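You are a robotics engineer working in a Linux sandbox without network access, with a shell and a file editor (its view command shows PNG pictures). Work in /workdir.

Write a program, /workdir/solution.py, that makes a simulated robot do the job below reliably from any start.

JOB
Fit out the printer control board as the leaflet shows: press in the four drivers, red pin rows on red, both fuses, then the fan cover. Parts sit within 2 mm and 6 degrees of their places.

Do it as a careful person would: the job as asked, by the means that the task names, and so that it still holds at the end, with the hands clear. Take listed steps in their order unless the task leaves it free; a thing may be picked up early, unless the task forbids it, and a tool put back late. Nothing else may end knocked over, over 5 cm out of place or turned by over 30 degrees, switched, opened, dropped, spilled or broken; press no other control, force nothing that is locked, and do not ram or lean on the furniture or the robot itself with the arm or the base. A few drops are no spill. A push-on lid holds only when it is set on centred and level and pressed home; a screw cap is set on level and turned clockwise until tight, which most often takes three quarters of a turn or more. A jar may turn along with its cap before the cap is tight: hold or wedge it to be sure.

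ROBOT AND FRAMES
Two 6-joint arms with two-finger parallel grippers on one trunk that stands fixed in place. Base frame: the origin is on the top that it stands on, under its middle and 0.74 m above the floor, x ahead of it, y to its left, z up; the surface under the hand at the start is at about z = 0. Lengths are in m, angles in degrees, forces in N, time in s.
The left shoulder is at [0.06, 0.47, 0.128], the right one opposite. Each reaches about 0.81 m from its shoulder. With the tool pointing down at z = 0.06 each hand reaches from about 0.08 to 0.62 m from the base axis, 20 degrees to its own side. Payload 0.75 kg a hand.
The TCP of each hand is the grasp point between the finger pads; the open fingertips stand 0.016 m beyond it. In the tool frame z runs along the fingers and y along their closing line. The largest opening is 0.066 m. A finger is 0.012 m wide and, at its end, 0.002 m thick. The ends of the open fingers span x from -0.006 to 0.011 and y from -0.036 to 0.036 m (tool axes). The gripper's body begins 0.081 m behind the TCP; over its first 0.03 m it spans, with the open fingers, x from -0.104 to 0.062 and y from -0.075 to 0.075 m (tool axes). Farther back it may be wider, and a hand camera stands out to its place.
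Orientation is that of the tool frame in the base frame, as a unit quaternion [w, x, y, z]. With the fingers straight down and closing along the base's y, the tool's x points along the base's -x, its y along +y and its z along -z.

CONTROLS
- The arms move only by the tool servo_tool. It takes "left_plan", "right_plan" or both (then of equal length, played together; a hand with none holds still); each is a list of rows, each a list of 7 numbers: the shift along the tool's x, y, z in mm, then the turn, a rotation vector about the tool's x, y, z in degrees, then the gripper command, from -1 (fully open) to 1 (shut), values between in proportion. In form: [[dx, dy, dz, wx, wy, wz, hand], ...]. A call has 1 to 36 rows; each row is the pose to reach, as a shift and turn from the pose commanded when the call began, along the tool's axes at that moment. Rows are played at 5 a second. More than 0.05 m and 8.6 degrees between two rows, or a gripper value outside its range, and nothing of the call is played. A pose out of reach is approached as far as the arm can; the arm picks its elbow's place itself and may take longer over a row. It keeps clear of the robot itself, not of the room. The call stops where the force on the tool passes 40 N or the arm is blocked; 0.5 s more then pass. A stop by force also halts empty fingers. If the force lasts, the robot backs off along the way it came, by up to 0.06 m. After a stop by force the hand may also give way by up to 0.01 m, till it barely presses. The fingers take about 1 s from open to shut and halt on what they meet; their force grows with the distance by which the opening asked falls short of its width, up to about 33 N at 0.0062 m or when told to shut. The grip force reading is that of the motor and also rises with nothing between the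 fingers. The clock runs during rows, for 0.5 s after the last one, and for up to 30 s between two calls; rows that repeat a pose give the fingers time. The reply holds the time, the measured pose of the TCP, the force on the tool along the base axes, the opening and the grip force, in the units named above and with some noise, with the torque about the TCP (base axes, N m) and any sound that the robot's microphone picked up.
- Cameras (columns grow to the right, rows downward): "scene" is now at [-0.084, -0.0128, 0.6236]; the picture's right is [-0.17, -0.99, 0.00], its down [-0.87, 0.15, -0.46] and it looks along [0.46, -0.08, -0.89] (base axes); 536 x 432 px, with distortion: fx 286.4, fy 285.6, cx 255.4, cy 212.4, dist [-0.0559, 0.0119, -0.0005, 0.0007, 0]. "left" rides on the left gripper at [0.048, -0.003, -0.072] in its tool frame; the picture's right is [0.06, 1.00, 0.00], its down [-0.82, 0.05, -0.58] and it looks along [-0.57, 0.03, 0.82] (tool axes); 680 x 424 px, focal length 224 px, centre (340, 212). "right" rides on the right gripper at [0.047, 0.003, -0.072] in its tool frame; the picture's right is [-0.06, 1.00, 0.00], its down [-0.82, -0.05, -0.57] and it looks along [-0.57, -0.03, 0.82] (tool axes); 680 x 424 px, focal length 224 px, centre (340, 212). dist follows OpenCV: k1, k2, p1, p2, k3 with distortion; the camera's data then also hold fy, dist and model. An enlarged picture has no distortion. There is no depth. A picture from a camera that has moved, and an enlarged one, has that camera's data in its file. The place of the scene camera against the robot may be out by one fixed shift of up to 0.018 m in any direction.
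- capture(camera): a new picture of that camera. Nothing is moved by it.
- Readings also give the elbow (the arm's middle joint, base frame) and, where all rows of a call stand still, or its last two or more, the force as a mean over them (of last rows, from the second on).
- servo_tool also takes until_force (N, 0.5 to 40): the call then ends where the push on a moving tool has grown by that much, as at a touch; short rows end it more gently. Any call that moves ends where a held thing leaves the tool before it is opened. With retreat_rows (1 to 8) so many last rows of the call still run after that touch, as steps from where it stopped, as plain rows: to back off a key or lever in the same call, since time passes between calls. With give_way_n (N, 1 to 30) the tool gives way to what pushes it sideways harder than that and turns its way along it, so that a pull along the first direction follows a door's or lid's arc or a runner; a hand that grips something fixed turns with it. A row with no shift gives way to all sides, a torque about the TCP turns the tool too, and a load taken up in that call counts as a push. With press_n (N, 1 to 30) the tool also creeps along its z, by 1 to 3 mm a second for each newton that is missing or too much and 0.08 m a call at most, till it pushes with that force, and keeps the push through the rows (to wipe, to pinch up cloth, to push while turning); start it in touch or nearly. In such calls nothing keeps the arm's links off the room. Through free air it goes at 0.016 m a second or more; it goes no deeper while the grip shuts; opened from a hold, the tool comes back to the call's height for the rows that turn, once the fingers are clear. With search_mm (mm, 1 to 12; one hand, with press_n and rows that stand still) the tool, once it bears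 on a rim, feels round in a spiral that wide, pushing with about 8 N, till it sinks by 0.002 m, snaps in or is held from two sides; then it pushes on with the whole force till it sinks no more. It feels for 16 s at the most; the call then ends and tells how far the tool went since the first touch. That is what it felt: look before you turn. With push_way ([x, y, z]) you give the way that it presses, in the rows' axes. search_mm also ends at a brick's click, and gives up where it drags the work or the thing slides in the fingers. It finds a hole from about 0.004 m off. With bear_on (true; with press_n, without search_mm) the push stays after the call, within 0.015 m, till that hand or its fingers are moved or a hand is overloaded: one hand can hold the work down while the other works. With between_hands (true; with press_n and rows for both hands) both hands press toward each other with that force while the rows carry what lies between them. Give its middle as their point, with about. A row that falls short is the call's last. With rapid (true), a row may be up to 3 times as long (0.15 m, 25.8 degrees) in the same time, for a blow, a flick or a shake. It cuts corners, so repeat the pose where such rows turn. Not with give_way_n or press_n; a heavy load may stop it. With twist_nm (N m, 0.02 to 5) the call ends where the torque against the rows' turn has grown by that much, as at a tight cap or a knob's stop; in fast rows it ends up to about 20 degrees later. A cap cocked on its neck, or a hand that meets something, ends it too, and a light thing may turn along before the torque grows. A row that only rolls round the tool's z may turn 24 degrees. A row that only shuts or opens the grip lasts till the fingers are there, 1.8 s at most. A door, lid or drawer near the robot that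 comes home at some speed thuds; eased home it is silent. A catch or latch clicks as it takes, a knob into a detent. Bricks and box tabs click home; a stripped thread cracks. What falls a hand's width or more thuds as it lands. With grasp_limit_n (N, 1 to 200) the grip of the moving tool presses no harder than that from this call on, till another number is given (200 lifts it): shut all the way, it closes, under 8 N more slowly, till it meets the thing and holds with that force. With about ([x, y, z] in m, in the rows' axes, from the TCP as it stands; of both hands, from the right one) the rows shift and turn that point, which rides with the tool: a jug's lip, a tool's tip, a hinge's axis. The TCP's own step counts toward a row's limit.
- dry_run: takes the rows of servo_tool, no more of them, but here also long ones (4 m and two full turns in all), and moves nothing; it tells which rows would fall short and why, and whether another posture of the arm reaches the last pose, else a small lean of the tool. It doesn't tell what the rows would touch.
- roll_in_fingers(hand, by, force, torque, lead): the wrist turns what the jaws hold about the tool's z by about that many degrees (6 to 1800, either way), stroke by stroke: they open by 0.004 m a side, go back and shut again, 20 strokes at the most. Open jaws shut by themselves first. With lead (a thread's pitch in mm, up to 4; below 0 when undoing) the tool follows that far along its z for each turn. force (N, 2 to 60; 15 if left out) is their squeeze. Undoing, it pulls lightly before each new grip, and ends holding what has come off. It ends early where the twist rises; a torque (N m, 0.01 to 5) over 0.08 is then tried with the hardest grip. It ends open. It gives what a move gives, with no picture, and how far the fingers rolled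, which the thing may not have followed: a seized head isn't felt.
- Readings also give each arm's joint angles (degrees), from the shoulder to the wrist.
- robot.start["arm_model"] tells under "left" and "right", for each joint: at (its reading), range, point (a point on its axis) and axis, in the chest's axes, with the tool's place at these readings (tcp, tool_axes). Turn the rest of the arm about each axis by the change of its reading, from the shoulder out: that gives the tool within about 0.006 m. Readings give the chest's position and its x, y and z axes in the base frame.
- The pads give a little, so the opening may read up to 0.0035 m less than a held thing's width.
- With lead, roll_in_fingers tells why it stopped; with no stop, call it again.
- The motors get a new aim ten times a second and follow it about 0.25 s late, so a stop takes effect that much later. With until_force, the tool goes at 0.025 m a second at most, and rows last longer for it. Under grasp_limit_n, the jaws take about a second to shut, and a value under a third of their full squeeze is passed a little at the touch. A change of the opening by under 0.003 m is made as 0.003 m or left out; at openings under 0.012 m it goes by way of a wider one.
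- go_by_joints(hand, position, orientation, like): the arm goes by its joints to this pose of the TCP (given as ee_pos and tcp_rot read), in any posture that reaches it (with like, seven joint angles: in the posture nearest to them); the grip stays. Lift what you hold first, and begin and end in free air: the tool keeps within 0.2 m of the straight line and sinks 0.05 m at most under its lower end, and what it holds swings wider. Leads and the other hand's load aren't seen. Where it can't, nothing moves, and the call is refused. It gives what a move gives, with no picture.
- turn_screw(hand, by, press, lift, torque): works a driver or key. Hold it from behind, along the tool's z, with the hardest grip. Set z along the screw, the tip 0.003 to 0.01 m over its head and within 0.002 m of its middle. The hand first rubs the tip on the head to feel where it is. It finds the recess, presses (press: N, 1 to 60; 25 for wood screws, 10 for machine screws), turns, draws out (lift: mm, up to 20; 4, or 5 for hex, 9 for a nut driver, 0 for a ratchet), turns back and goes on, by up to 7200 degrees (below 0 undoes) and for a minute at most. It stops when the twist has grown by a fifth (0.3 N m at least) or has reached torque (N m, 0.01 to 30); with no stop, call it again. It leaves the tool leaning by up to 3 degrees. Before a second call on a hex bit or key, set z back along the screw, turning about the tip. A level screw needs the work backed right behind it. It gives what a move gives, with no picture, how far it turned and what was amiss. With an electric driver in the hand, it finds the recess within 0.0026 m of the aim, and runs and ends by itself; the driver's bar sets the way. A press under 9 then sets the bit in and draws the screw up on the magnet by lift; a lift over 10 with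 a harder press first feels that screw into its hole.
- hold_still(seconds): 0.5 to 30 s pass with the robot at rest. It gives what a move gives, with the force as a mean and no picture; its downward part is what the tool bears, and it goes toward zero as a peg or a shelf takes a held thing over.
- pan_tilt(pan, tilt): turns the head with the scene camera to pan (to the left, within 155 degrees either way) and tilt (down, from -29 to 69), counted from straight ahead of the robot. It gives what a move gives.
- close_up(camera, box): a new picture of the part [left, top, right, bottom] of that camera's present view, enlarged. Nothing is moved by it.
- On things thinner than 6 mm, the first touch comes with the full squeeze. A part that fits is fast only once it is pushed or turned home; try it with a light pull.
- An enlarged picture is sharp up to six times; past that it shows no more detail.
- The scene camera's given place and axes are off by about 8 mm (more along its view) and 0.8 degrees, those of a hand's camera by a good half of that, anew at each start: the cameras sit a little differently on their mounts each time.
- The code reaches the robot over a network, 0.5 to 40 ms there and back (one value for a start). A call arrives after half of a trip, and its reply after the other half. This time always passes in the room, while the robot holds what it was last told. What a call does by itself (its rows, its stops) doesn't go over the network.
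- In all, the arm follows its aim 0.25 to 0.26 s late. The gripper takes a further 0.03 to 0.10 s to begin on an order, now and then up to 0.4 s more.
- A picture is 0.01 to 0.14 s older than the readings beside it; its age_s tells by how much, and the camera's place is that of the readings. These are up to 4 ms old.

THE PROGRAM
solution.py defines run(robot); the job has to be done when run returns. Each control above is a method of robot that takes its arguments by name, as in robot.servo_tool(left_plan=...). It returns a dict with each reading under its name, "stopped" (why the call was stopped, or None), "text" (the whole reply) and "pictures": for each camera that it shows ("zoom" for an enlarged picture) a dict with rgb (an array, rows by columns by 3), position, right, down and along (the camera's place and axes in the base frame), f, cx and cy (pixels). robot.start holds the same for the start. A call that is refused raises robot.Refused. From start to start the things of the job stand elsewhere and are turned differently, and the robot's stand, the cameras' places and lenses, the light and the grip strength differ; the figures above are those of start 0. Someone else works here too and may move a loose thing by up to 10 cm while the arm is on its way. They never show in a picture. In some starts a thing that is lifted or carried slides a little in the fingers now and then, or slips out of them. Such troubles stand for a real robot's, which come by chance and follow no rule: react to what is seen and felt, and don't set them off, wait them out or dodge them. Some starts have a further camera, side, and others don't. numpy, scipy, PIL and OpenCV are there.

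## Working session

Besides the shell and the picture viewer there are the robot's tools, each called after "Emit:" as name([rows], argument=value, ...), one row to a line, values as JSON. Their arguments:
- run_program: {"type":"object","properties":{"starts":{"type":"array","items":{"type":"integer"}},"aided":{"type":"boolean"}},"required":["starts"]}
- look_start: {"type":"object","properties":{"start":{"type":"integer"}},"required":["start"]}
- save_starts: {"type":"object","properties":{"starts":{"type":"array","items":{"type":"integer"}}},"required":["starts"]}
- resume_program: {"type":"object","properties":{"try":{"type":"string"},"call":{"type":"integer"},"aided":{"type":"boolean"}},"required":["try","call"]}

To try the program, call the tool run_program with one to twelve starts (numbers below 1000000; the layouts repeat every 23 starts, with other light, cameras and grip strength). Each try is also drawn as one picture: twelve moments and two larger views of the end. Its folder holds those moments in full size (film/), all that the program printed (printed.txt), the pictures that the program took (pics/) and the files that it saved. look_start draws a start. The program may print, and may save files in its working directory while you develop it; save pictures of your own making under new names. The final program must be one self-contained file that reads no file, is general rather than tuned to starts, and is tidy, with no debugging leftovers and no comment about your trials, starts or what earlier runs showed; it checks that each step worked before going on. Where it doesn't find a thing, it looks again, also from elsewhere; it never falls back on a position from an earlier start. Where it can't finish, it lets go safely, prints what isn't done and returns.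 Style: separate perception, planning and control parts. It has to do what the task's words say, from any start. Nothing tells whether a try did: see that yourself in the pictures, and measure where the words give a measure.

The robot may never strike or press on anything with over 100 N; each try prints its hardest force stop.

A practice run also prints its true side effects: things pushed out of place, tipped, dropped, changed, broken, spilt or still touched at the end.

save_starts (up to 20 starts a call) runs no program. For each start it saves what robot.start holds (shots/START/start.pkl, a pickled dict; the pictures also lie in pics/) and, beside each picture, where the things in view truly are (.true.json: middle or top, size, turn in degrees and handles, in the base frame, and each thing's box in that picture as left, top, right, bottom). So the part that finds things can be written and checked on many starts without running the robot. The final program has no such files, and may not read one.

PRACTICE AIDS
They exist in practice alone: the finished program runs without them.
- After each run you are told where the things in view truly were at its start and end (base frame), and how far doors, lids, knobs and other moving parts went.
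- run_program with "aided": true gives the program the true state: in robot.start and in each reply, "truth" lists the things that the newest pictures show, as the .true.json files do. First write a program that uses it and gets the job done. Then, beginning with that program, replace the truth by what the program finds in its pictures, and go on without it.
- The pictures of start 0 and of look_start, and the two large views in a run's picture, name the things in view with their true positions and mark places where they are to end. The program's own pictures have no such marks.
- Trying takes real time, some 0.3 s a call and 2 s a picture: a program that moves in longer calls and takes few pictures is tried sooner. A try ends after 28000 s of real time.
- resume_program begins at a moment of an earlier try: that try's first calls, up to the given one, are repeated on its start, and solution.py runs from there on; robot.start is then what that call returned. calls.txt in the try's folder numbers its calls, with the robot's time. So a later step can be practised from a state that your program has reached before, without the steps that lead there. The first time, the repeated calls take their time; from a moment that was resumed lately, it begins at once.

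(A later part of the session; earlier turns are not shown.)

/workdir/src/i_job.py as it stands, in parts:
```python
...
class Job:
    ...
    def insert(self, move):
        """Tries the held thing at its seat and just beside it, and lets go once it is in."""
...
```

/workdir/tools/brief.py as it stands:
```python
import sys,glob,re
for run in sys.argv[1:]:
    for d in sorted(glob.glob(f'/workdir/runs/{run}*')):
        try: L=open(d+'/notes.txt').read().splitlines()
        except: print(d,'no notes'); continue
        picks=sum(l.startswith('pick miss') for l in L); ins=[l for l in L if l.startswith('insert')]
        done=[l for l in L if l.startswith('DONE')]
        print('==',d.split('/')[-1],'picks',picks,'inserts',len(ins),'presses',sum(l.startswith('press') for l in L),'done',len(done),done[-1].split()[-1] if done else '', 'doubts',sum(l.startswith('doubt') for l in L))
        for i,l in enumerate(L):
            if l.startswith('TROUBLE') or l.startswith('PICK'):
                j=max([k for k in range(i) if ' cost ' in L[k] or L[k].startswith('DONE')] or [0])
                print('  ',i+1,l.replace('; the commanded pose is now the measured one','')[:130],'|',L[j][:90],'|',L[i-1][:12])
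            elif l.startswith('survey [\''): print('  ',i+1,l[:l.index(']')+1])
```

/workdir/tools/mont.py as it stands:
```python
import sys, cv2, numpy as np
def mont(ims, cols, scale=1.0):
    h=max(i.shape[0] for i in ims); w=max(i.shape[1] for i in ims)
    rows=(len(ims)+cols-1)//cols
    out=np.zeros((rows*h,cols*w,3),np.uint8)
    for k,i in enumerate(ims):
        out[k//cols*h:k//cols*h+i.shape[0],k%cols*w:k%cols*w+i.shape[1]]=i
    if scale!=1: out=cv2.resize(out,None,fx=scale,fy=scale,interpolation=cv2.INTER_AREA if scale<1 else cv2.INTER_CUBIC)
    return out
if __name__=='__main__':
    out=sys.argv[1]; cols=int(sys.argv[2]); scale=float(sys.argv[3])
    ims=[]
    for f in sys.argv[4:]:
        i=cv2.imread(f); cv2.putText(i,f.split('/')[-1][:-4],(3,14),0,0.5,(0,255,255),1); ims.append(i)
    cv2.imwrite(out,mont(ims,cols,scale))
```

Emit:
run_program(starts=[215,216,217,218,219,220,221,222,236])

```text
start 215: the program ran to its end; ended at 947 s after 833 calls; force stops 0; side effects: none; picture: runs/060_start215/film.png
truly, at the start (base frame, m): white motor driver middle [0.34, -0.32, 0.008], turned -102.0 degrees; white motor driver middle [0.136, -0.319, 0.008], turned 4.0 degrees; purple motor driver middle [0.197, -0.324, 0.008], turned 8.0 degrees; green motor driver middle [0.329, -0.229, 0.008], turned -83.0 degrees; red blade fuse middle [0.131, -0.24, 0.002], turned 20.0 degrees; blue blade fuse middle [0.173, -0.079, 0.002], turned 66.0 degrees; fan cover middle [0.248, 0.12, 0.024], turned 160.0 degrees; hot end fan middle [0.425, 0.465, 0.005], turned -90.0 degrees; hot end clamp middle [0.425, 0.39, 0.013], turned -90.0 degrees; carriage back plate middle [0.31, 0.465, 0.027], turned -90.0 degrees; fan guard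 middle [0.425, 0.537, 0.004], turned -90.0 degrees; thumb nut middle [0.39, 0.6, 0.007], turned 90.0 degrees; print head leaflet middle [0.619, 0.465, 0.133], turned -90.0 degrees; hot end middle [0.403, 0.325, 0.011], turned -90.0 degrees; thumb nut middle [0.337, 0.6, 0.007], turned 90.0 degrees; fuse holder middle [0.235, -0.248, 0.006], turned -90.0 degrees
truly, at the end (base frame, m): white motor driver middle [0.328, -0.064, 0.025], turned -90.0 degrees; purple motor driver middle [0.328, -0.096, 0.025], turned -90.0 degrees; red blade fuse middle [0.276, -0.035, 0.023], turned 88.0 degrees; blue blade fuse middle [0.276, -0.075, 0.022], turned 89.0 degrees; fan cover middle [0.328, -0.08, 0.034], turned 90.0 degrees; carriage back plate middle [0.31, 0.465, 0.027], turned -90.0 degrees; wheel spacer middle [0.217, 0.399, 0.005], turned 90.0 degrees; wheel spacer middle [0.217, 0.443, 0.005], turned 90.0 degrees; wheel spacer middle [0.217, 0.487, 0.005], turned 90.0 degrees; carriage front plate middle [0.27, 0.275, 0.014], turned -90.0 degrees; hot end clamp middle [0.425, 0.39, 0.013], turned -90.0 degrees; hot end middle [0.403, 0.325, 0.011], turned -90.0 degrees; hot end fan middle [0.425, 0.465, 0.005], turned -90.0 degrees; fuse holder middle [0.235, -0.248, 0.006], turned -90.0 degrees; fan shroud middle [0.39, 0.26, 0.023], turned -90.0 degrees; fan guard middle [0.425, 0.537, 0.004], turned -90.0 degrees
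All parts are pressed home.

start 216: the program ran to its end; ended at 1085 s after 932 calls; force stops 0; side effects: none; picture: runs/060_start216/film.png
truly, at the start (base frame, m): white motor driver middle [0.111, -0.152, 0.008], turned 112.0 degrees; white motor driver middle [0.412, -0.282, 0.008], turned 27.0 degrees; purple motor driver middle [0.209, -0.152, 0.008], turned -50.0 degrees; green motor driver middle [0.304, -0.397, 0.008], turned -35.0 degrees; red blade fuse middle [0.172, -0.076, 0.002], turned -58.0 degrees; blue blade fuse middle [0.331, 0.041, 0.002], turned -94.0 degrees; fan cover middle [0.177, 0.049, 0.024], turned -6.0 degrees; fan guard middle [0.425, 0.487, 0.004], turned -90.0 degrees; hot end fan middle [0.425, 0.415, 0.005], turned -90.0 degrees; thumb nut middle [0.39, 0.55, 0.007], turned 90.0 degrees; carriage back plate middle [0.31, 0.415, 0.027], turned -90.0 degrees; thumb nut middle [0.337, 0.55, 0.007], turned 90.0 degrees; hot end clamp middle [0.425, 0.34, 0.013], turned -90.0 degrees; thumb nut middle [0.39, 0.606, 0.007], turned 90.0 degrees; carriage wheel middle [0.281, 0.55, 0.005], turned 90.0 degrees; thumb nut middle [0.337, 0.606, 0.007], turned 90.0 degrees
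truly, at the end (base frame, m): green motor driver middle [0.328, -0.178, 0.025], turned -90.0 degrees; red blade fuse middle [0.276, -0.085, 0.022], turned 90.0 degrees; blue blade fuse middle [0.276, -0.125, 0.022], turned 90.0 degrees; fan cover middle [0.328, -0.13, 0.034], turned 90.0 degrees; carriage back plate middle [0.31, 0.415, 0.027], turned -90.0 degrees; wheel spacer middle [0.217, 0.437, 0.005], turned 90.0 degrees; wheel spacer middle [0.217, 0.393, 0.005], turned 90.0 degrees; wheel spacer middle [0.217, 0.481, 0.005], turned 90.0 degrees; wheel spacer middle [0.217, 0.349, 0.005], turned 90.0 degrees; fuse holder middle [0.235, -0.298, 0.006], turned -90.0 degrees; carriage wheel middle [0.281, 0.55, 0.005], turned 90.0 degrees; thumb nut middle [0.337, 0.55, 0.007], turned 90.0 degrees; hot end fan middle [0.425, 0.415, 0.005], turned -90.0 degrees; carriage wheel middle [0.225, 0.55, 0.005], turned 90.0 degrees; hot end clamp middle [0.425, 0.34, 0.013], turned -90.0 degrees; fan guard middle [0.425, 0.487, 0.004], turned -90.0 degrees
All parts are pressed home.

start 217: the program ran to its end; ended at 1038 s after 918 calls; force stops 0; side effects: none; picture: runs/060_start217/film.png
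truly, at the start (base frame, m): white motor driver middle [0.442, -0.047, 0.008], turned -154.0 degrees; white motor driver middle [0.091, -0.104, 0.008], turned -89.0 degrees; purple motor driver middle [0.432, -0.178, 0.008], turned -142.0 degrees; green motor driver middle [0.423, -0.251, 0.008], turned 101.0 degrees; red blade fuse middle [0.342, -0.147, 0.002], turned -28.0 degrees; blue blade fuse middle [0.265, -0.317, 0.002], turned 152.0 degrees; fan cover middle [0.248, 0.071, 0.029], turned 48.0 degrees; fuse holder middle [0.235, -0.198, 0.006], turned -90.0 degrees; yellow air duct middle [0.364, 0.231, 0.011], turned -90.0 degrees; control board leaflet middle [0.598, -0.04, 0.133], turned -88.0 degrees; green air duct middle [0.42, 0.241, 0.011], turned -90.0 degrees; fan shroud middle [0.39, 0.31, 0.023], turned -90.0 degrees; carriage front plate middle [0.27, 0.325, 0.014], turned -90.0 degrees; hot end middle [0.403, 0.375, 0.011], turned -90.0 degrees
truly, at the end (base frame, m): white motor driver middle [0.328, 0.018, 0.025], turned -90.0 degrees; white motor driver middle [0.328, -0.014, 0.025], turned -90.0 degrees; purple motor driver middle [0.328, -0.046, 0.025], turned -90.0 degrees; green motor driver middle [0.328, -0.078, 0.025], turned -90.0 degrees; red blade fuse middle [0.276, 0.015, 0.023], turned 88.0 degrees; blue blade fuse middle [0.276, -0.025, 0.022], turned 89.0 degrees; fan cover middle [0.328, -0.03, 0.034], turned 90.0 degrees; wheel spacer middle [0.217, 0.449, 0.005], turned 90.0 degrees; carriage front plate middle [0.27, 0.325, 0.014], turned -90.0 degrees; wheel spacer middle [0.217, 0.493, 0.005], turned 90.0 degrees; carriage back plate middle [0.31, 0.515, 0.027], turned -90.0 degrees; hot end middle [0.403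, 0.375, 0.011], turned -90.0 degrees; wheel spacer middle [0.217, 0.537, 0.005], turned 90.0 degrees; hot end clamp middle [0.425, 0.44, 0.013], turned -90.0 degrees; fan shroud middle [0.39, 0.31, 0.023], turned -90.0 degrees; wheel spacer middle [0.217, 0.581, 0.005], turned 90.0 degrees
All parts are pressed home.

start 218: the program ran to its end; ended at 1692 s after 1497 calls; force stops 0; side effects: none; picture: runs/060_start218/film.png
truly, at the start (base frame, m): white motor driver middle [0.443, 0.037, 0.008], turned -15.0 degrees; white motor driver middle [0.332, -0.248, 0.008], turned 2.0 degrees; green motor driver middle [0.312, -0.16, 0.008], turned -14.0 degrees; red blade fuse middle [0.421, -0.217, 0.002], turned -106.0 degrees; fan cover middle [0.129, 0.017, 0.024], turned -105.0 degrees; fuse holder middle [0.235, -0.148, 0.006], turned -90.0 degrees; yellow air duct middle [0.364, 0.281, 0.011], turned -90.0 degrees; green air duct middle [0.42, 0.291, 0.011], turned -90.0 degrees; control board leaflet middle [0.597, 0.115, 0.133], turned -86.0 degrees; fan shroud middle [0.39, 0.36, 0.023], turned -90.0 degrees; carriage front plate middle [0.27, 0.375, 0.014], turned -90.0 degrees; hot end middle [0.403, 0.425, 0.011], turned -90.0 degrees; hot end clamp middle [0.425, 0.49, 0.013], turned -90.0 degrees
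truly, at the end (base frame, m): white motor driver middle [0.328, 0.036, 0.025], turned -89.0 degrees; white motor driver middle [0.328, 0.068, 0.025], turned -90.0 degrees; red blade fuse middle [0.276, 0.065, 0.022], turned 91.0 degrees; blue blade fuse middle [0.276, 0.025, 0.022], turned 90.0 degrees; fan cover middle [0.328, 0.02, 0.034], turned 90.0 degrees; carriage front plate middle [0.27, 0.375, 0.014], turned -90.0 degrees; fan shroud middle [0.39, 0.36, 0.023], turned -90.0 degrees; hot end middle [0.403, 0.425, 0.011], turned -90.0 degrees; carriage back plate middle [0.31, 0.565, 0.027], turned -90.0 degrees; hot end clamp middle [0.425, 0.49, 0.013], turned -90.0 degrees; yellow air duct middle [0.364, 0.281, 0.011], turned -90.0 degrees; green air duct middle [0.42, 0.291, 0.011], turned -90.0 degrees; hot end fan middle [0.425, 0.565, 0.005], turned -90.0 degrees; fan guard middle [0.425, 0.637, 0.004], turned -90.0 degrees; fuse holder middle [0.235, -0.148, 0.006], turned -90.0 degrees; print head leaflet middle [0.619, 0.565, 0.133], turned -90.0 degrees
Looking again: the red fuse is not seen in the fingers
Looking again: the red fuse does not go in
Looking again: the red fuse has slid too far in the fingers
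All parts are pressed home.

start 219: the program ran to its end; ended at 1246 s after 1072 calls; force stops 0; side effects: none; picture: runs/060_start219/film.png
truly, at the start (base frame, m): white motor driver middle [0.316, -0.26, 0.008], turned 131.0 degrees; white motor driver middle [0.138, -0.076, 0.008], turned 77.0 degrees; purple motor driver middle [0.458, -0.179, 0.008], turned -154.0 degrees; green motor driver middle [0.065, -0.12, 0.008], turned -178.0 degrees; red blade fuse middle [0.477, -0.112, 0.002], turned -79.0 degrees; blue blade fuse middle [0.181, -0.211, 0.002], turned -152.0 degrees; fan cover middle [0.271, 0.048, 0.029], turned 29.0 degrees; yellow air duct middle [0.364, 0.231, 0.011], turned -90.0 degrees; green air duct middle [0.42, 0.241, 0.011], turned -90.0 degrees; control board leaflet middle [0.612, -0.084, 0.133], turned -90.0 degrees; fuse holder middle [0.235, -0.198, 0.006], turned -90.0 degrees; fan shroud middle [0.39, 0.31, 0.023], turned -90.0 degrees; carriage front plate middle [0.27, 0.325, 0.014], turned -90.0 degrees; hot end middle [0.403, 0.375, 0.011], turned -90.0 degrees
truly, at the end (base frame, m): white motor driver middle [0.328, 0.018, 0.025], turned -90.0 degrees; white motor driver middle [0.328, -0.014, 0.025], turned -90.0 degrees; purple motor driver middle [0.328, -0.046, 0.025], turned -90.0 degrees; green motor driver middle [0.328, -0.078, 0.025], turned -90.0 degrees; red blade fuse middle [0.276, 0.015, 0.022], turned 90.0 degrees; blue blade fuse middle [0.276, -0.025, 0.022], turned -89.0 degrees; fan cover middle [0.328, -0.03, 0.034], turned -90.0 degrees; wheel spacer middle [0.217, 0.449, 0.005], turned 90.0 degrees; wheel spacer middle [0.217, 0.493, 0.005], turned 90.0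 degrees; carriage back plate middle [0.31, 0.515, 0.027], turned -90.0 degrees; carriage front plate middle [0.27, 0.325, 0.014], turned -90.0 degrees; wheel spacer middle [0.217, 0.537, 0.005], turned 90.0 degrees; hot end middle [0.403, 0.375, 0.011], turned -90.0 degrees; hot end clamp middle [0.425, 0.44, 0.013], turned -90.0 degrees; fan shroud middle [0.39, 0.31, 0.023], turned -90.0 degrees; wheel spacer middle [0.217, 0.581, 0.005], turned 90.0 degrees
Looking again: the left arm stopped: stopped in row 8 (left hand): the held thing left the tool; the commanded pose is now the measured one
Looking again: the blue fuse is not seen in the fingers
Looking again: the right arm stopped: stopped in row 7 (right hand): the held thing left the tool; the commanded pose is now the measured one
All parts are pressed home.

start 220: the program ran to its end; ended at 1073 s after 919 calls; force stops 0; side effects: none; picture: runs/060_start220/film.png
truly, at the start (base frame, m): white motor driver middle [0.425, -0.146, 0.008], turned -34.0 degrees; white motor driver middle [0.363, -0.191, 0.008], turned 135.0 degrees; purple motor driver middle [0.18, 0.008, 0.008], turned 2.0 degrees; green motor driver middle [0.416, -0.085, 0.008], turned 71.0 degrees; red blade fuse middle [0.175, -0.055, 0.002], turned -49.0 degrees; blue blade fuse middle [0.249, 0.123, 0.002], turned 62.0 degrees; fan cover middle [0.419, 0.032, 0.024], turned 131.0 degrees; yellow air duct middle [0.364, 0.231, 0.011], turned -90.0 degrees; green air duct middle [0.42, 0.241, 0.011], turned -90.0 degrees; fan shroud middle [0.39, 0.31, 0.023], turned -90.0 degrees; fuse holder middle [0.235, -0.198, 0.006], turned -90.0 degrees; control board leaflet middle [0.623, -0.024, 0.133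], turned -91.0 degrees; carriage front plate middle [0.27, 0.325, 0.014], turned -90.0 degrees; hot end middle [0.403, 0.375, 0.011], turned -90.0 degrees; hot end clamp middle [0.425, 0.44, 0.013], turned -90.0 degrees; wheel spacer middle [0.217, 0.449, 0.005], turned 90.0 degrees
truly, at the end (base frame, m): white motor driver middle [0.328, -0.014, 0.025], turned -90.0 degrees; white motor driver middle [0.328, 0.018, 0.025], turned -90.0 degrees; purple motor driver middle [0.328, -0.046, 0.025], turned -90.0 degrees; green motor driver middle [0.328, -0.078, 0.025], turned -90.0 degrees; red blade fuse middle [0.276, 0.015, 0.022], turned 90.0 degrees; fan cover middle [0.328, -0.03, 0.034], turned 90.0 degrees; wheel spacer middle [0.217, 0.449, 0.005], turned 90.0 degrees; carriage front plate middle [0.27, 0.325, 0.014], turned -90.0 degrees; wheel spacer middle [0.217, 0.493, 0.005], turned 90.0 degrees; carriage back plate middle [0.31, 0.515, 0.027], turned -90.0 degrees; hot end middle [0.403, 0.375, 0.011], turned -90.0 degrees; wheel spacer middle [0.217, 0.537, 0.005], turned 90.0 degrees; hot end clamp middle [0.425, 0.44, 0.013], turned -90.0 degrees; fan shroud middle [0.39, 0.31, 0.023], turned -90.0 degrees; wheel spacer middle [0.217, 0.581, 0.005], turned 90.0 degrees; hot end fan middle [0.425, 0.515, 0.005], turned -90.0 degrees
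All parts are pressed home.

start 221: the program ran to its end; ended at 1168 s after 1001 calls; force stops 0; side effects: none; picture: runs/060_start221/film.png
truly, at the start (base frame, m): white motor driver middle [0.279, -0.215, 0.008], turned 95.0 degrees; white motor driver middle [0.425, -0.19, 0.008], turned 66.0 degrees; purple motor driver middle [0.326, 0.165, 0.008], turned 35.0 degrees; green motor driver middle [0.42, -0.073, 0.008], turned -56.0 degrees; red blade fuse middle [0.183, -0.073, 0.002], turned 162.0 degrees; blue blade fuse middle [0.431, 0.092, 0.002], turned -48.0 degrees; fan cover middle [0.128, 0.133, 0.024], turned -66.0 degrees; yellow air duct middle [0.364, 0.281, 0.011], turned -90.0 degrees; fuse holder middle [0.235, -0.148, 0.006], turned -90.0 degrees; green air duct middle [0.42, 0.291, 0.011], turned -90.0 degrees; fan shroud middle [0.39, 0.36, 0.023], turned -90.0 degrees; carriage front plate middle [0.27, 0.375, 0.014], turned -90.0 degrees; control board leaflet middle [0.608, -0.034, 0.133], turned -88.0 degrees; hot end middle [0.403, 0.425, 0.011], turned -90.0 degrees; hot end clamp middle [0.425, 0.49, 0.013], turned -90.0 degrees; hot end fan middle [0.425, 0.565, 0.005], turned -90.0 degrees
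truly, at the end (base frame, m): red blade fuse middle [0.276, 0.065, 0.022], turned -90.0 degrees; blue blade fuse middle [0.276, 0.025, 0.022], turned 90.0 degrees; fan cover middle [0.328, 0.02, 0.034], turned 90.0 degrees; carriage front plate middle [0.27, 0.375, 0.014], turned -90.0 degrees; fan shroud middle [0.39, 0.36, 0.023], turned -90.0 degrees; hot end middle [0.403, 0.425, 0.011], turned -90.0 degrees; carriage back plate middle [0.31, 0.565, 0.027], turned -90.0 degrees; yellow air duct middle [0.364, 0.281, 0.011], turned -90.0 degrees; hot end clamp middle [0.425, 0.49, 0.013], turned -90.0 degrees; green air duct middle [0.42, 0.291, 0.011], turned -90.0 degrees; hot end fan middle [0.425, 0.565, 0.005], turned -90.0 degrees; fan guard middle [0.425, 0.637, 0.004], turned -90.0 degrees; fuse holder middle [0.235, -0.148, 0.006], turned -90.0 degrees; carriage wheel middle [0.281, 0.7, 0.005], turned 90.0 degrees; carriage wheel middle [0.225, 0.7, 0.005], turned 90.0 degrees; thumb nut middle [0.337, 0.7, 0.007], turned 90.0 degrees
Looking again: the white driver is not where it was
All parts are pressed home.

start 222: the program ran to its end; ended at 1138 s after 941 calls; force stops 0; side effects: none; picture: runs/060_start222/film.png
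truly, at the start (base frame, m): white motor driver middle [0.085, -0.079, 0.008], turned -68.0 degrees; white motor driver middle [0.189, 0.098, 0.008], turned 112.0 degrees; purple motor driver middle [0.431, 0.014, 0.008], turned -170.0 degrees; green motor driver middle [0.238, -0.263, 0.008], turned -72.0 degrees; red blade fuse middle [0.328, -0.175, 0.002], turned -99.0 degrees; blue blade fuse middle [0.174, -0.014, 0.002], turned -10.0 degrees; fan cover middle [0.304, 0.179, 0.024], turned -7.0 degrees; fuse holder middle [0.235, -0.148, 0.006], turned -90.0 degrees; yellow air duct middle [0.364, 0.281, 0.011], turned -90.0 degrees; green air duct middle [0.42, 0.291, 0.011], turned -90.0 degrees; control board leaflet middle [0.578, -0.083, 0.133], turned -87.0 degrees; fan shroud middle [0.39, 0.36, 0.023], turned -90.0 degrees; carriage front plate middle [0.27, 0.375, 0.014], turned -90.0 degrees; hot end middle [0.403, 0.425, 0.011], turned -90.0 degrees; hot end clamp middle [0.425, 0.49, 0.013], turned -90.0 degrees; wheel spacer middle [0.217, 0.499, 0.005], turned 90.0 degrees
truly, at the end (base frame, m): red blade fuse middle [0.276, 0.065, 0.022], turned 90.0 degrees; blue blade fuse middle [0.276, 0.025, 0.022], turned 90.0 degrees; fan cover middle [0.328, 0.02, 0.034], turned -90.0 degrees; carriage front plate middle [0.27, 0.375, 0.014], turned -90.0 degrees; wheel spacer middle [0.217, 0.499, 0.005], turned 90.0 degrees; fan shroud middle [0.39, 0.36, 0.023], turned -90.0 degrees; hot end middle [0.403, 0.425, 0.011], turned -90.0 degrees; wheel spacer middle [0.217, 0.543, 0.005], turned 90.0 degrees; carriage back plate middle [0.31, 0.565, 0.027], turned -90.0 degrees; yellow air duct middle [0.364, 0.281, 0.011], turned -90.0 degrees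; hot end clamp middle [0.425, 0.49, 0.013], turned -90.0 degrees; wheel spacer middle [0.217, 0.587, 0.005], turned 90.0 degrees; green air duct middle [0.42, 0.291, 0.011], turned -90.0 degrees; hot end fan middle [0.425, 0.565, 0.005], turned -90.0 degrees; fan guard middle [0.425, 0.637, 0.004], turned -90.0 degrees; fuse holder middle [0.235, -0.148, 0.006], turned -90.0 degrees
Looking again: the green driver is not where it was
All parts are pressed home.

start 236: the program ran to its end; ended at 1066 s after 889 calls; force stops 0; side effects: none; picture: runs/060_start236/film.png
truly, at the start (base frame, m): white motor driver middle [0.317, -0.173, 0.008], turned -134.0 degrees; white motor driver middle [0.395, -0.279, 0.008], turned -34.0 degrees; purple motor driver middle [0.187, -0.107, 0.008], turned -50.0 degrees; green motor driver middle [0.382, -0.198, 0.008], turned 88.0 degrees; red blade fuse middle [0.141, -0.193, 0.002], turned -176.0 degrees; blue blade fuse middle [0.309, 0.115, 0.002], turned 35.0 degrees; fan cover middle [0.192, 0.118, 0.024], turned -173.0 degrees; control board leaflet middle [0.582, -0.043, 0.133], turned -93.0 degrees; yellow air duct middle [0.364, 0.231, 0.011], turned -90.0 degrees; fuse holder middle [0.235, -0.198, 0.006], turned -90.0 degrees; green air duct middle [0.42, 0.241, 0.011], turned -90.0 degrees; fan shroud middle [0.39, 0.31, 0.023], turned -90.0 degrees; carriage front plate middle [0.27, 0.325, 0.014], turned -90.0 degrees; hot end middle [0.403, 0.375, 0.011], turned -90.0 degrees; hot end clamp middle [0.425, 0.44, 0.013], turned -90.0 degrees
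truly, at the end (base frame, m): white motor driver middle [0.328, -0.014, 0.025], turned -90.0 degrees; white motor driver middle [0.328, 0.018, 0.025], turned -90.0 degrees; purple motor driver middle [0.328, -0.046, 0.025], turned -90.0 degrees; green motor driver middle [0.328, -0.078, 0.025], turned -90.0 degrees; red blade fuse middle [0.276, 0.015, 0.022], turned 90.0 degrees; fan cover middle [0.328, -0.03, 0.034], turned 90.0 degrees; wheel spacer middle [0.217, 0.449, 0.005], turned 90.0 degrees; wheel spacer middle [0.217, 0.493, 0.005], turned 90.0 degrees; carriage front plate middle [0.27, 0.325, 0.014], turned -90.0 degrees; carriage back plate middle [0.31, 0.515, 0.027], turned -90.0 degrees; wheel spacer middle [0.217, 0.537, 0.005], turned 90.0 degrees; hot end middle [0.403, 0.375, 0.011], turned -90.0 degrees; hot end clamp middle [0.425, 0.44, 0.013], turned -90.0 degrees; fan shroud middle [0.39, 0.31, 0.023], turned -90.0 degrees; wheel spacer middle [0.217, 0.581, 0.005], turned 90.0 degrees; hot end fan middle [0.425, 0.515, 0.005], turned -90.0 degrees
Looking again: the white driver is not where it was
All parts are pressed home.
```

```bash
cd /workdir && cp -r src src_ok060 && cat > tools/home.py <<'E'
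import sys,glob,re
for d in sorted(glob.glob(f'/workdir/runs/{sys.argv[1]}*')):
    L=open(d+'/notes.txt').read().splitlines(); out=[]; arm='?'
    for l in L:
        if ' cost ' in l: arm=l.split()[1][0]+l.split()[2][-1]+' '+l.split()[4].split('>')[1]
        if l.startswith('after'):
            v=[float(x) for x in re.findall(r'-?\d+\.?\d*',l)]; out.append(f'{arm}:({v[0]:.1f},{v[1]:.1f},{v[2]:.1f};{v[4]:.0f})')
        if l.startswith('HOME'):
            v=[float(x) for x in re.findall(r'-?\d+\.?\d*',l)]; out[-1]=out[-1].split('>')[0]+f">{v[0]:.0f}{'S' if 'True' in l else 'x'}({v[1]:.1f},{v[3]:.1f})"
    print(d[-3:],' '.join(out))
E
python3 tools/home.py 060; python3 tools/brief.py 060 | cut -c1-200 | grep -v "not where it was | whD\|not where it was | grD"
```

```text
215 r0 44:(-0.5,0.0,5.1;1)>9S(-5.8,-6.5) r0 56:(-0.8,-0.3,4.3;1)>7S(-2.6,-5.5)
216 r0 44:(-0.4,-0.1,3.9;1)>5S(-0.9,-2.7) r0 44:(-0.6,-0.0,3.9;1)>7S(-1.5,-3.6)
217 r0 44:(-1.1,-0.1,3.6;2)>7S(-1.0,-3.8) r0 44:(-0.9,0.0,4.1;2)>7S(-0.3,-4.0)
218 l0 52:(-0.5,0.2,5.4;0)>9x(8.9,-6.4) l0 44:(-0.7,-0.4,6.0;-5) l0 44:(1.0,-1.3,0.8;-0) l0 44:(1.3,-0.1,1.2;-1)>15x(0.8,-1.4) l0 44:(-0.3,-0.2,6.7;-5) l0 56:(-0.7,-0.6,5.1;0)>7x(6.6,-4.2) l0 48:(0.9,0.2,5.0;-1)>9S(-4.7,-6.9) r0 44:(-1.6,-0.1,4.2;8) r0 44:(-1.0,0.2,4.9;1)>7S(-3.4,-5.5)
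219 r0 48:(1.2,-0.1,4.9;-1)>7S(-3.5,-5.3) r0 44:(0.3,0.1,4.1;4)>7x(-5.0,-4.6) r0 44:(-0.8,0.8,4.9;1)>11x(-6.3,-4.7) r0 44:(0.5,0.2,4.8;-1)>5S(0.1,-4.8)
220 r0 44:(0.8,0.4,4.0;-1)>7S(-2.8,-4.1) l0 44:(-0.6,-0.1,5.3;1)>7S(-2.5,-5.3)
221 l0 56:(0.5,0.5,5.4;-1)>7S(1.6,-6.2) l0 56:(2.9,1.0,1.9;-0) l0 56:(-1.6,-0.3,4.9;-0)>7S(-1.3,-4.9)
222 r0 44:(-0.5,0.0,4.8;1)>7S(-0.9,-5.2) r0 44:(0.8,-0.1,4.7;-2)>7S(-3.7,-4.4)
236 r0 44:(0.5,-0.1,3.5;-1)>7S(-1.6,-3.5) r0 44:(-0.6,0.2,5.3;1)>7S(-4.3,-5.1)
== 060_start215 picks 0 inserts 7 presses 7 done 7 938.2 doubts 0
== 060_start216 picks 0 inserts 7 presses 7 done 7 1073.5 doubts 0
== 060_start217 picks 0 inserts 10 presses 7 done 7 1028.6 doubts 0
== 060_start218 picks 0 inserts 16 presses 7 done 7 1681.6 doubts 0
   141 TROUBLE 853.7 the red fuse is not seen in the fingers | reF(200,210,2.2;-80,87) left grip0 tilt -35->52 to SEAT cost 3.48 | held 0.017 0
   210 TROUBLE 1078.9 the red fuse does not go in | reF(200,210,2.2;-1,87) left grip0 tilt -43->44 to SEAT cost 3.99 | after [-0.26
   231 TROUBLE 1187.7 the red fuse has slid too far in the fingers | reF(197,210,2.2;-180,87) left grip0 tilt -31->56 to SEAT cost 6.60 | board 0.86 2
== 060_start219 picks 0 inserts 9 presses 7 done 7 1234.0 doubts 0
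   113 TROUBLE 720.3 the left arm stopped: stopped in row 8 (left hand): the held thing left the tool | faC(272,45,29.0;-61,0) left grip0 tilt 0->0 to faC(150,180,29.0;0,0) cost 1.08 | cover 104.82
   175 TROUBLE 962.9 the blue fuse is not seen in the fingers | blF(181,-214,2.2;-63,87) right grip0 tilt -43->44 to SEAT cost 2.95 | held 0.018 0
   204 TROUBLE 1120.1 the right arm stopped: stopped in row 7 (right hand): the held thing left the tool | faC(241,-351,29.0;-102,0) right grip0 tilt 12->12 to SEAT cost 1.10 | cover 91.803
== 060_start220 picks 0 inserts 7 presses 7 done 7 1063.7 doubts 1
== 060_start221 picks 0 inserts 10 presses 7 done 7 1158.5 doubts 4
== 060_start222 picks 0 inserts 7 presses 7 done 7 1126.1 doubts 0
== 060_start236 picks 0 inserts 7 presses 7 done 7 1056.8 doubts 2
```

```bash
cd /workdir && sed -n 126,236p runs/060_start218/notes.txt | grep -v "^held\|^doubt\|^miss \[0. 0.\]" | awk '!/^board/ || (++n%3==0)' | cut -c1-140; ls runs/060_start218 | grep "^in"
```

```text
cover 9.73 16.452 [-0.06 -0.02 -1.52] 821.4
insert [0. 0. 0.] [-0.7   0.44  5.17] None
board 0.78 161 [-1.12  0.52  0.01] [-0.03  0.04  0.04]
after [-0.53  0.25  5.36] [0.09 0.22 0.29]
HOME 5 False [ 0.01 -0.09 -0.14] [ 1.5 -3.7 19.8] 849.0
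HOME 7 False [ 2.4  -0.17 -1.22] [ 3.8 -5.8 20.2] 849.8
HOME 9 False [ 8.89  1.96 -6.42] [ 8.6 -5.6 13.2] 850.5
TROUBLE 853.7 the red fuse is not seen in the fingers
down [ 1.39 -1.96 10.35]
survey [] reF(197,225,2.2;-82,87) blF(201,-54,2.2;-56,87) faC(124,17,24.0;11,90)
reF(197,225,2.2;-82,87) left grip0 tilt 1->1 to reF(200,210,2.2;0,87) cost 5.22
again 0.404 0.553
take 0.703 [0.7 0.7 0.7] [-0.16  0.04 -0.28] [0.02 0.03 0.07]
cover 35.237 39.596 [-0.07  0.45 -1.6 ] 934.0
down [-0.37 -0.22 -0.85]
reF(200,210,2.2;-1,87) left grip0 tilt -43->44 to SEAT cost 3.99
again 0.59 0.093
take 0.834 [0.83 0.83 0.83] [-0.22 -0.1  -0.44] [-0.02  0.13 -0.11]
cover 9.318 14.631 [-0.26 -0.05 -1.56] 971.4
insert [0. 0. 0.] [-0.03 -0.22  5.49] [-0.05 -0.2   5.49] [-0.97 -0.28  5.11] None
board 0.74 202 [-1.01  0.55  0.05] [0.05 0.06 0.08]
after [-0.69 -0.44  6.04] [-0.25 -4.58  0.12]
insert [0. 0. 0.] [-0.4  -0.26  6.38] [-0.4  -0.26  6.38] [-1.02 -0.25  6.12] None
board 0.86 309 [-0.81  0.67  0.47] [ 0.09 -0.09  0.01]
miss [1.2 0. ] 0.782
insert [0. 0. 0.] [ 1.27 -1.53  0.69] None
after [ 1.02 -1.3   0.76] [-0.71 -0.38 -0.05]
board 0.86 300 [-0.88  0.76  0.18] [ 0.08 -0.12  0.01]
miss [-1.2  0. ] 0.194
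insert [0. 0. 0.] [-1.05  0.08  6.23] [-1.06  0.09  6.23] [-2.14  0.29  5.81] None
board 0.8 229 [-0.79  0.68 -0.23] [ 0.06 -0.01  0.02]
miss [0. 1.] 0.292
insert [0. 0. 0.] [ 1.22 -0.14  1.54] None
after [ 1.27 -0.1   1.23] [-0.26 -0.62 -0.08]
HOME 5 False [ 0.43  0.15 -1.18] [ 2.2 -3.6 17.1] 1053.9
HOME 7 False [ 0.47  0.23 -1.2 ] [-1.2 -0.8 19.2] 1054.6
HOME 9 False [ 0.51  0.22 -1.2 ] [-1.9 -3.1 21.7] 1055.3
HOME 11 False [ 0.74  0.31 -1.36] [-0.1 -5.9 24.6] 1056.1
HOME 13 False [ 0.78  0.3  -1.42] [-0.8 -6.2 27.5] 1056.9
HOME 15 False [ 0.81  0.32 -1.42] [-5.  -2.7 29.6] 1057.6
board 0.84 273 [-0.83  0.54  0.26] [ 0.06 -0.04  0.03]
miss [ 0. -1.] 0.136
insert [0. 0. 0.] [-0.23 -0.53  6.21] [-0.21 -0.51  6.12] [-1.65 -0.38  5.62] None
after [-0.26 -0.21  6.68] [ 0.14 -5.17  0.09]
TROUBLE 1078.9 the red fuse does not go in
down [-0.02 -0.06 -0.01]
survey [] reF(197,210,2.2;-180,87) blF(201,-54,2.2;-56,87) faC(124,17,24.0;4,90)
reF(197,210,2.2;-180,87) left grip0 tilt -31->56 to SEAT cost 6.60
again 0.674 0.15
take 0.856 [0.86 0.86 0.86] [-0.03  0.03 -0.27] [-0.01  0.12 -0.08]
cover 10.308 18.147 [-0.6  -0.16 -1.42] 1161.4
board 0.6 146 [-0.99  0.71  0.3 ] [-0.05  0.12  0.08]
insert [0. 0. 0.] [-0.35 -0.49  4.91] None
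after [-0.74 -0.58  5.12] [0.31 0.3  0.41]
HOME 5 False [ 1.19 -0.01 -0.35] [ 7.9 -8.8 18.7] 1183.7
HOME 7 False [ 6.6  -0.19 -4.25] [ 10.1 -10.   16.9] 1184.4
TROUBLE 1187.7 the red fuse has slid too far in the fingers
down [ 1.34 -2.29  3.48]
survey [] reF(196,207,2.2;-179,87) blF(201,-54,2.2;-56,87) faC(124,17,24.0;17,90)
faC(124,17,24.0;17,90) left grip2 tilt -34->-34 to faC(350,-190,24.0;-100,90) cost 3.13
again 1.025 0.032
take 0.886 [0.88 0.88 0.76 0.89] [-0.36 -0.49 -1.18] [ 0.02  0.62 -0.01]
in1011.png
in1028.png
in1041.png
in1058.png
in1074.png
in1184.png
in1527.png
in1629.png
in850.png
in993.png
```

```bash
cd /workdir && python3 - <<'E'
import glob,cv2,sys
sys.path.insert(0,'tools')
from mont import mont
d='runs/060_start218/'
F=[d+f'in{t}.png' for t in (993,1011,1028,1058)]
S=sorted(glob.glob(d+'seat*.jpg')); 
near=lambda t:min(S,key=lambda f:abs(int(f[-8:-4])-t))
F+=[near(848),near(1027),d+'take0971.jpg',d+'in850.png']
cv2.imwrite('v/a.png',mont([cv2.imread(f) for f in F],3,0.75)); print(F)
E
```

```text
['runs/060_start218/in993.png', 'runs/060_start218/in1011.png', 'runs/060_start218/in1028.png', 'runs/060_start218/in1058.png', 'runs/060_start218/seat0847.jpg', 'runs/060_start218/seat1028.jpg', 'runs/060_start218/take0971.jpg', 'runs/060_start218/in850.png']
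```

View /workdir/v/a.png

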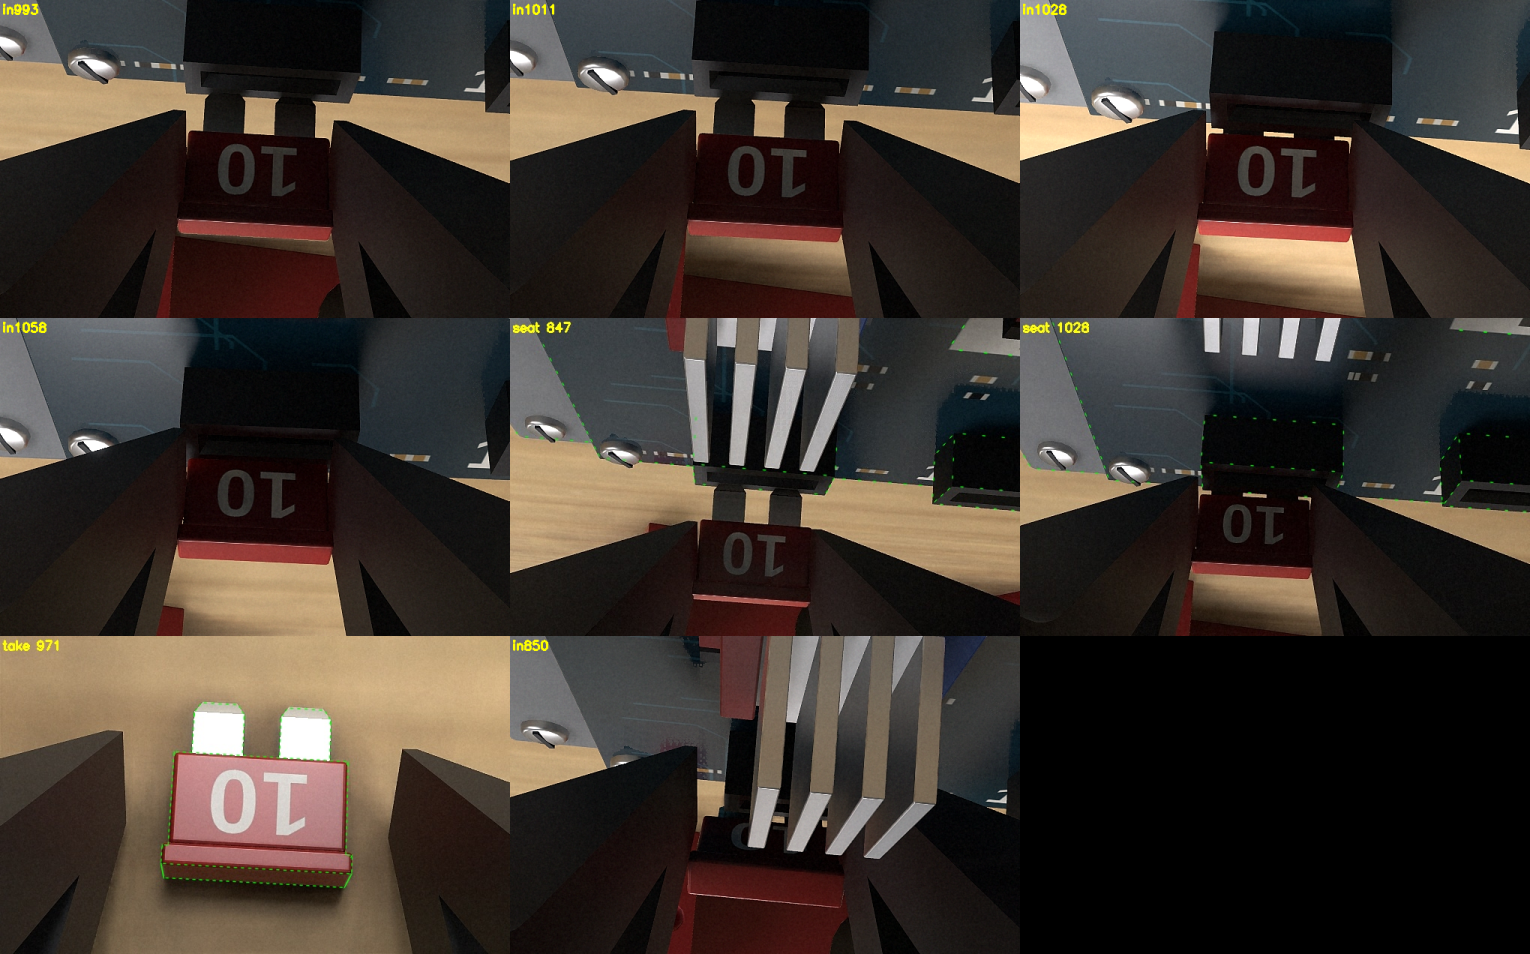

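```bash
cd /workdir && grep -n "^class Imprint" -A62 src/d_cameras.py; grep -n "^def close_fit" -A28 src/d_cameras.py; sed -n 146,166p runs/060_start218/notes.txt | grep "^held" | cut -c1-100; cat tools/lib.py | cut -c1-220
```

```text
held 0.018 0.912 [0.49 0.27 0.33] [-0.02 -0.25  0.61]
held 0.018 0.99 [-0.03 -0.02  0.03] [-0.02 -0.04  0.05]
held 0.018 0.975 [-0.46  0.23 -1.33] [-0.05 -0.03  0.18]
held 0.018 0.694 [ 0.02  0.   -0.15] [-0.01  0.23 -0.04]
held 0.018 0.733 [ 0.05 -0.02 -0.12] [-0.02  0.13  0.05]
held 0.018 0.701 [-0.2  -0.05 -0.87] [ 0.03 -5.18 -0.16]
held 0.018 0.66 [-0.07 -0.   -0.1 ] [-0.01  0.08  0.07]
import os,sys,glob,pickle
sys.path.insert(0,'/workdir/tools')
from mont import mont
for _f in sorted(glob.glob('/workdir/src/[a-y]_*.py')): exec(compile(open(_f).read(),_f,'exec'),globals())
exec(open('/workdir/exp/common.py').read(),globals())
import json
def load(path):
    d=json.load(open(path[:-4]+'.json')); d['rgb']=cv2.imread(path)[:,:,::-1]; return d
MODELS={m.name:m for _,m,_ in STEPS}
class FakeView(View):
    def __init__(s,e):
        s.e=e; s.picture=Picture(dict(rgb=cv2.imdecode(e['jpg'],1),f=e['f'],cx=e['centre'][0]+.5,cy=e['centre'][1]+.5),e['white'])
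        s.eye=type('E',(),dict(mount=e['mount'])); s.screens=[(Shape(finger_blocks(e['opening'],0.5),20),np.eye(4))]
        for shp,T in e['held']: s.screens.append((([m.shape for m in MODELS.values() if m.name==shp or m.shape.blocks.shape==shp]+[BOARD])[0],T))
    camera=property(lambda s:s.e['camera']); tool=property(lambda s:s.e['camera']@inverse(s.e['mount']))
    def enlarge(s,*a): return s.picture
def redo(e):
    un=lambda v: MODELS[v] if isinstance(v,str) else [un(x) for x in v] if isinstance(v,list) else v
    v=FakeView(e); return v,globals()[e['name']](v,*[un(a) for a in e['args']],**e['kw'])
def logs(run): return pickle.load(open(sorted(glob.glob(f'/workdir/runs/{run}*/log.pkl'),key=len)[0],'rb'))
def overlay(e,text=''):
    v=FakeView(e); r=e['result']; im=np.clip(v.picture.rgb[:,:,::-1]*170,0,255).astype(np.uint8).copy()
    if r is not None:
        sh,T=(MODELS[r[0]].shape,r[1]) if e['name']=='identify' else (BOARD,r) if e['name']=='sight_board' else (MODELS[e['args'][0]].shape,r)
        draw(sh,inverse(v.camera)@T,v.picture,im,hidden=v.hidden)
    return label(im,f"{text} {e['name'][:5]} t={e['t']:.0f}")
def load_scene(run):
    run,_,t=run.partition('@')
    d=pickle.load(open(sorted(glob.glob(f'/workdir/runs/{run}/scene*{t}*.pkl'))[-1],'rb'))
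    robot=type('R',(),dict(start=d['start'])); arms=[]
    for side,off,room in d['arms']:
        a=Arm(robot,side); a.offsets=off; a.elbow_room=room; arms.append(a)
    sc=Scene(d['board'],robot_blocks([a.kinematics.shoulder for a in arms])); sc.clutter=d['clutter'].astype(np.float32); sc.loose=[Thing(MODELS[n],p) for n,p in d['loose']]
    sc.seated=[Thing(MODELS[n],p) for n,p in d.get('seated',[])]
    return sc,arms
```

```bash
cd /workdir && grep -n "class Imprint" src/*.py; f=$(grep -l "class Imprint" src/*.py); sed -n '/^class Imprint/,/^$^$/p' $f | head -64; sed -n '/^def close_fit/,/^def /p' src/*.py | head -30; grep -h "^held" runs/060_start218/notes.txt | wc -l
```

```text
src/e_scene.py:167:class Imprint:
class Imprint:
    """The edges that a part showed as it was taken, laid on its shape. They tell how it has slid in the fingers."""

    def __init__(self, view, picture, thing):
        shape = self.shape = thing.model.shape
        self.random = np.random.default_rng(0)
        place, ways = inverse(view.camera) @ thing.place, picture.edges()
        clear = (np.linalg.norm(ways, axis=2) > 0.6) & view.outline(thing.corners, 3, picture)
        pixels = self.random.permutation(np.argwhere(clear & ~view.outline(view.fingers, 3, picture)))[:1500, ::-1]
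        depths = np.min([shape.cast(place, picture.rays(pixels + step))[0]
                         for step in ((0, 0), (3, 0), (-3, 0), (0, 3), (0, -3))], axis=0)
        pixels, depths = pixels[np.isfinite(depths)], depths[np.isfinite(depths)]
        self.points = apply(inverse(place), picture.rays(pixels) * depths[:, None])
        self.ways = ways[pixels[:, 1], pixels[:, 0]]

    def locate(self, view, held):
        """The part's pose in the tool frame, last known as held, and the share of the edges that are found there."""
        picture = view.enlarge(apply(view.tool @ held, self.shape.corners), 7 * MM)
        lens, points = inverse(view.eye.mount), apply(held, self.points) - TIP
        shown = np.flatnonzero(~view.hidden(apply(lens, points + TIP)))[:600]
        if len(shown) < 40:
            return held, 0.0
        points, ways = points[shown], self.ways[shown]
        usual = np.array([0.4 * MM, 0.3 * MM, 0.4 * MM, 0.004, 0.015, 0.01])
        sliding = usual * [10, 1, 10, 1, 7, 1]

        def agreement(motions, field):
            moved = points @ Rotation.from_rotvec(-motions[:, 3:]).as_matrix() + motions[:, None, :3] + TIP
            return np.sum(sample(field, picture.project(apply(lens, moved))) * ways, 2).sum(1) / np.sum(ways ** 2)

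        def worth(motions, field):
            still, slid = (0.5 * np.sum((motions / spread) ** 2, 1) for spread in (usual, sliding))
            return 100 * agreement(motions, field) - np.minimum(still, 5 + slid)

        coarse, fine = picture.edges(4.0), picture.edges()
        wide = self.random.normal(0, sliding, (6000, 6)) * [1, 0, 1, 0, 1, 0]
        results = []
        for start in [np.zeros(6), *wide[np.argsort(-worth(wide, coarse))[:4]]]:
            motions = start + self.random.normal(0, usual, (300, 6))
            for _ in range(8):
                best = motions[np.argsort(-worth(motions, fine))[:30]]
                motions = self.random.multivariate_normal(best[:10].mean(0), 1.5 * np.cov(best.T), 300)
            results.append(best.mean(0))
        motion = results[worth(np.array(results), fine).argmax()]
        return pose(rot(motion[3:]), TIP + motion[:3]) @ shifted(held, -TIP), float(agreement(motion[None], fine)[0])


class Relief:
    """How high things stand over the table, on a millimetre grid."""

    ORIGIN = np.array([-0.25, -0.75])
    SIZE = (1000, 1400)
    LEVELS = np.array([0, 3, 6, 9, 12, 16, 20, 26, 33, 41, 50, 60]) * MM
    SLOPE = 1.45      # what is taller than the top level is taken to rise like a leaflet on its stand,
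    BACK = 0.46       # and beyond this x to go on rising to the back of the bench

    def __init__(self, heights):
        self.heights = heights
        self.fine = cv2.dilate(heights, cv2.getStructuringElement(cv2.MORPH_ELLIPSE, (5, 5)))
        self.coarse = cv2.dilate(heights, cv2.getStructuringElement(cv2.MORPH_ELLIPSE, (23, 23)))

    @classmethod
    def carve(cls, views, known):
        """Heights of all that is neither table nor known blocks: space is free where a view sees through it."""
def close_fit(view, picture, model, guess):
    """The pose of a part that lies between the open fingers, near a guess; or None.

    A large part shows its distance by its own size; a small one is taken to lie at the height of the guess.
    """
    shape, lying = model.shape, belief((1.0, 1.0, 0.7), (0.7, 0.7, 3.0), view.camera[:3, :3].T)
    steps, local = np.linspace(-4, 4, 33) * MM, inverse(view.camera) @ guess
    shifts = np.array(list(itertools.product(steps, steps, [0])))
    best = edge_supports(shape, local, picture, view.hidden, shifts)[0].argmax()
    aligned = view.camera @ shifted(local, shifts[best])
    fine, wide = (0.8, 0.5, 0.4), (4, 3, 2, 1.5, 1, 0.6, 0.4)
    places = [view.fit(shape, start, [picture], reaches, lying).place
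              for start, reaches in ((guess, fine), (guess, wide), (aligned, fine))]
    if model.large:
        places.append(view.fit(shape, guess, [picture], (8, 6) + wide, belief(5, 2.5)).place)
    supports = [edge_support(shape, place, picture, view.hidden)[0] for place in places]
    place = view.camera @ places[np.argmax(supports)]
    keep(view, shape, places[np.argmax(supports)], picture, 'take', guess)  #D
    note('take', max(supports), np.array(supports), (apply(place, shape.middle) - apply(guess, shape.middle)) * 1000, np.degrees(rotvec(place @ inverse(guess))))  #D
    return place if max(supports) > 0.45 else None


class Imprint:
    """The edges that a part showed as it was taken, laid on its shape. They tell how it has slid in the fingers."""

    def __init__(self, view, picture, thing):
        shape = self.shape = thing.model.shape
        self.random = np.random.default_rng(0)
        place, ways = inverse(view.camera) @ thing.place, picture.edges()
        clear = (np.linalg.norm(ways, axis=2) > 0.6) & view.outline(thing.corners, 3, picture)
77
```

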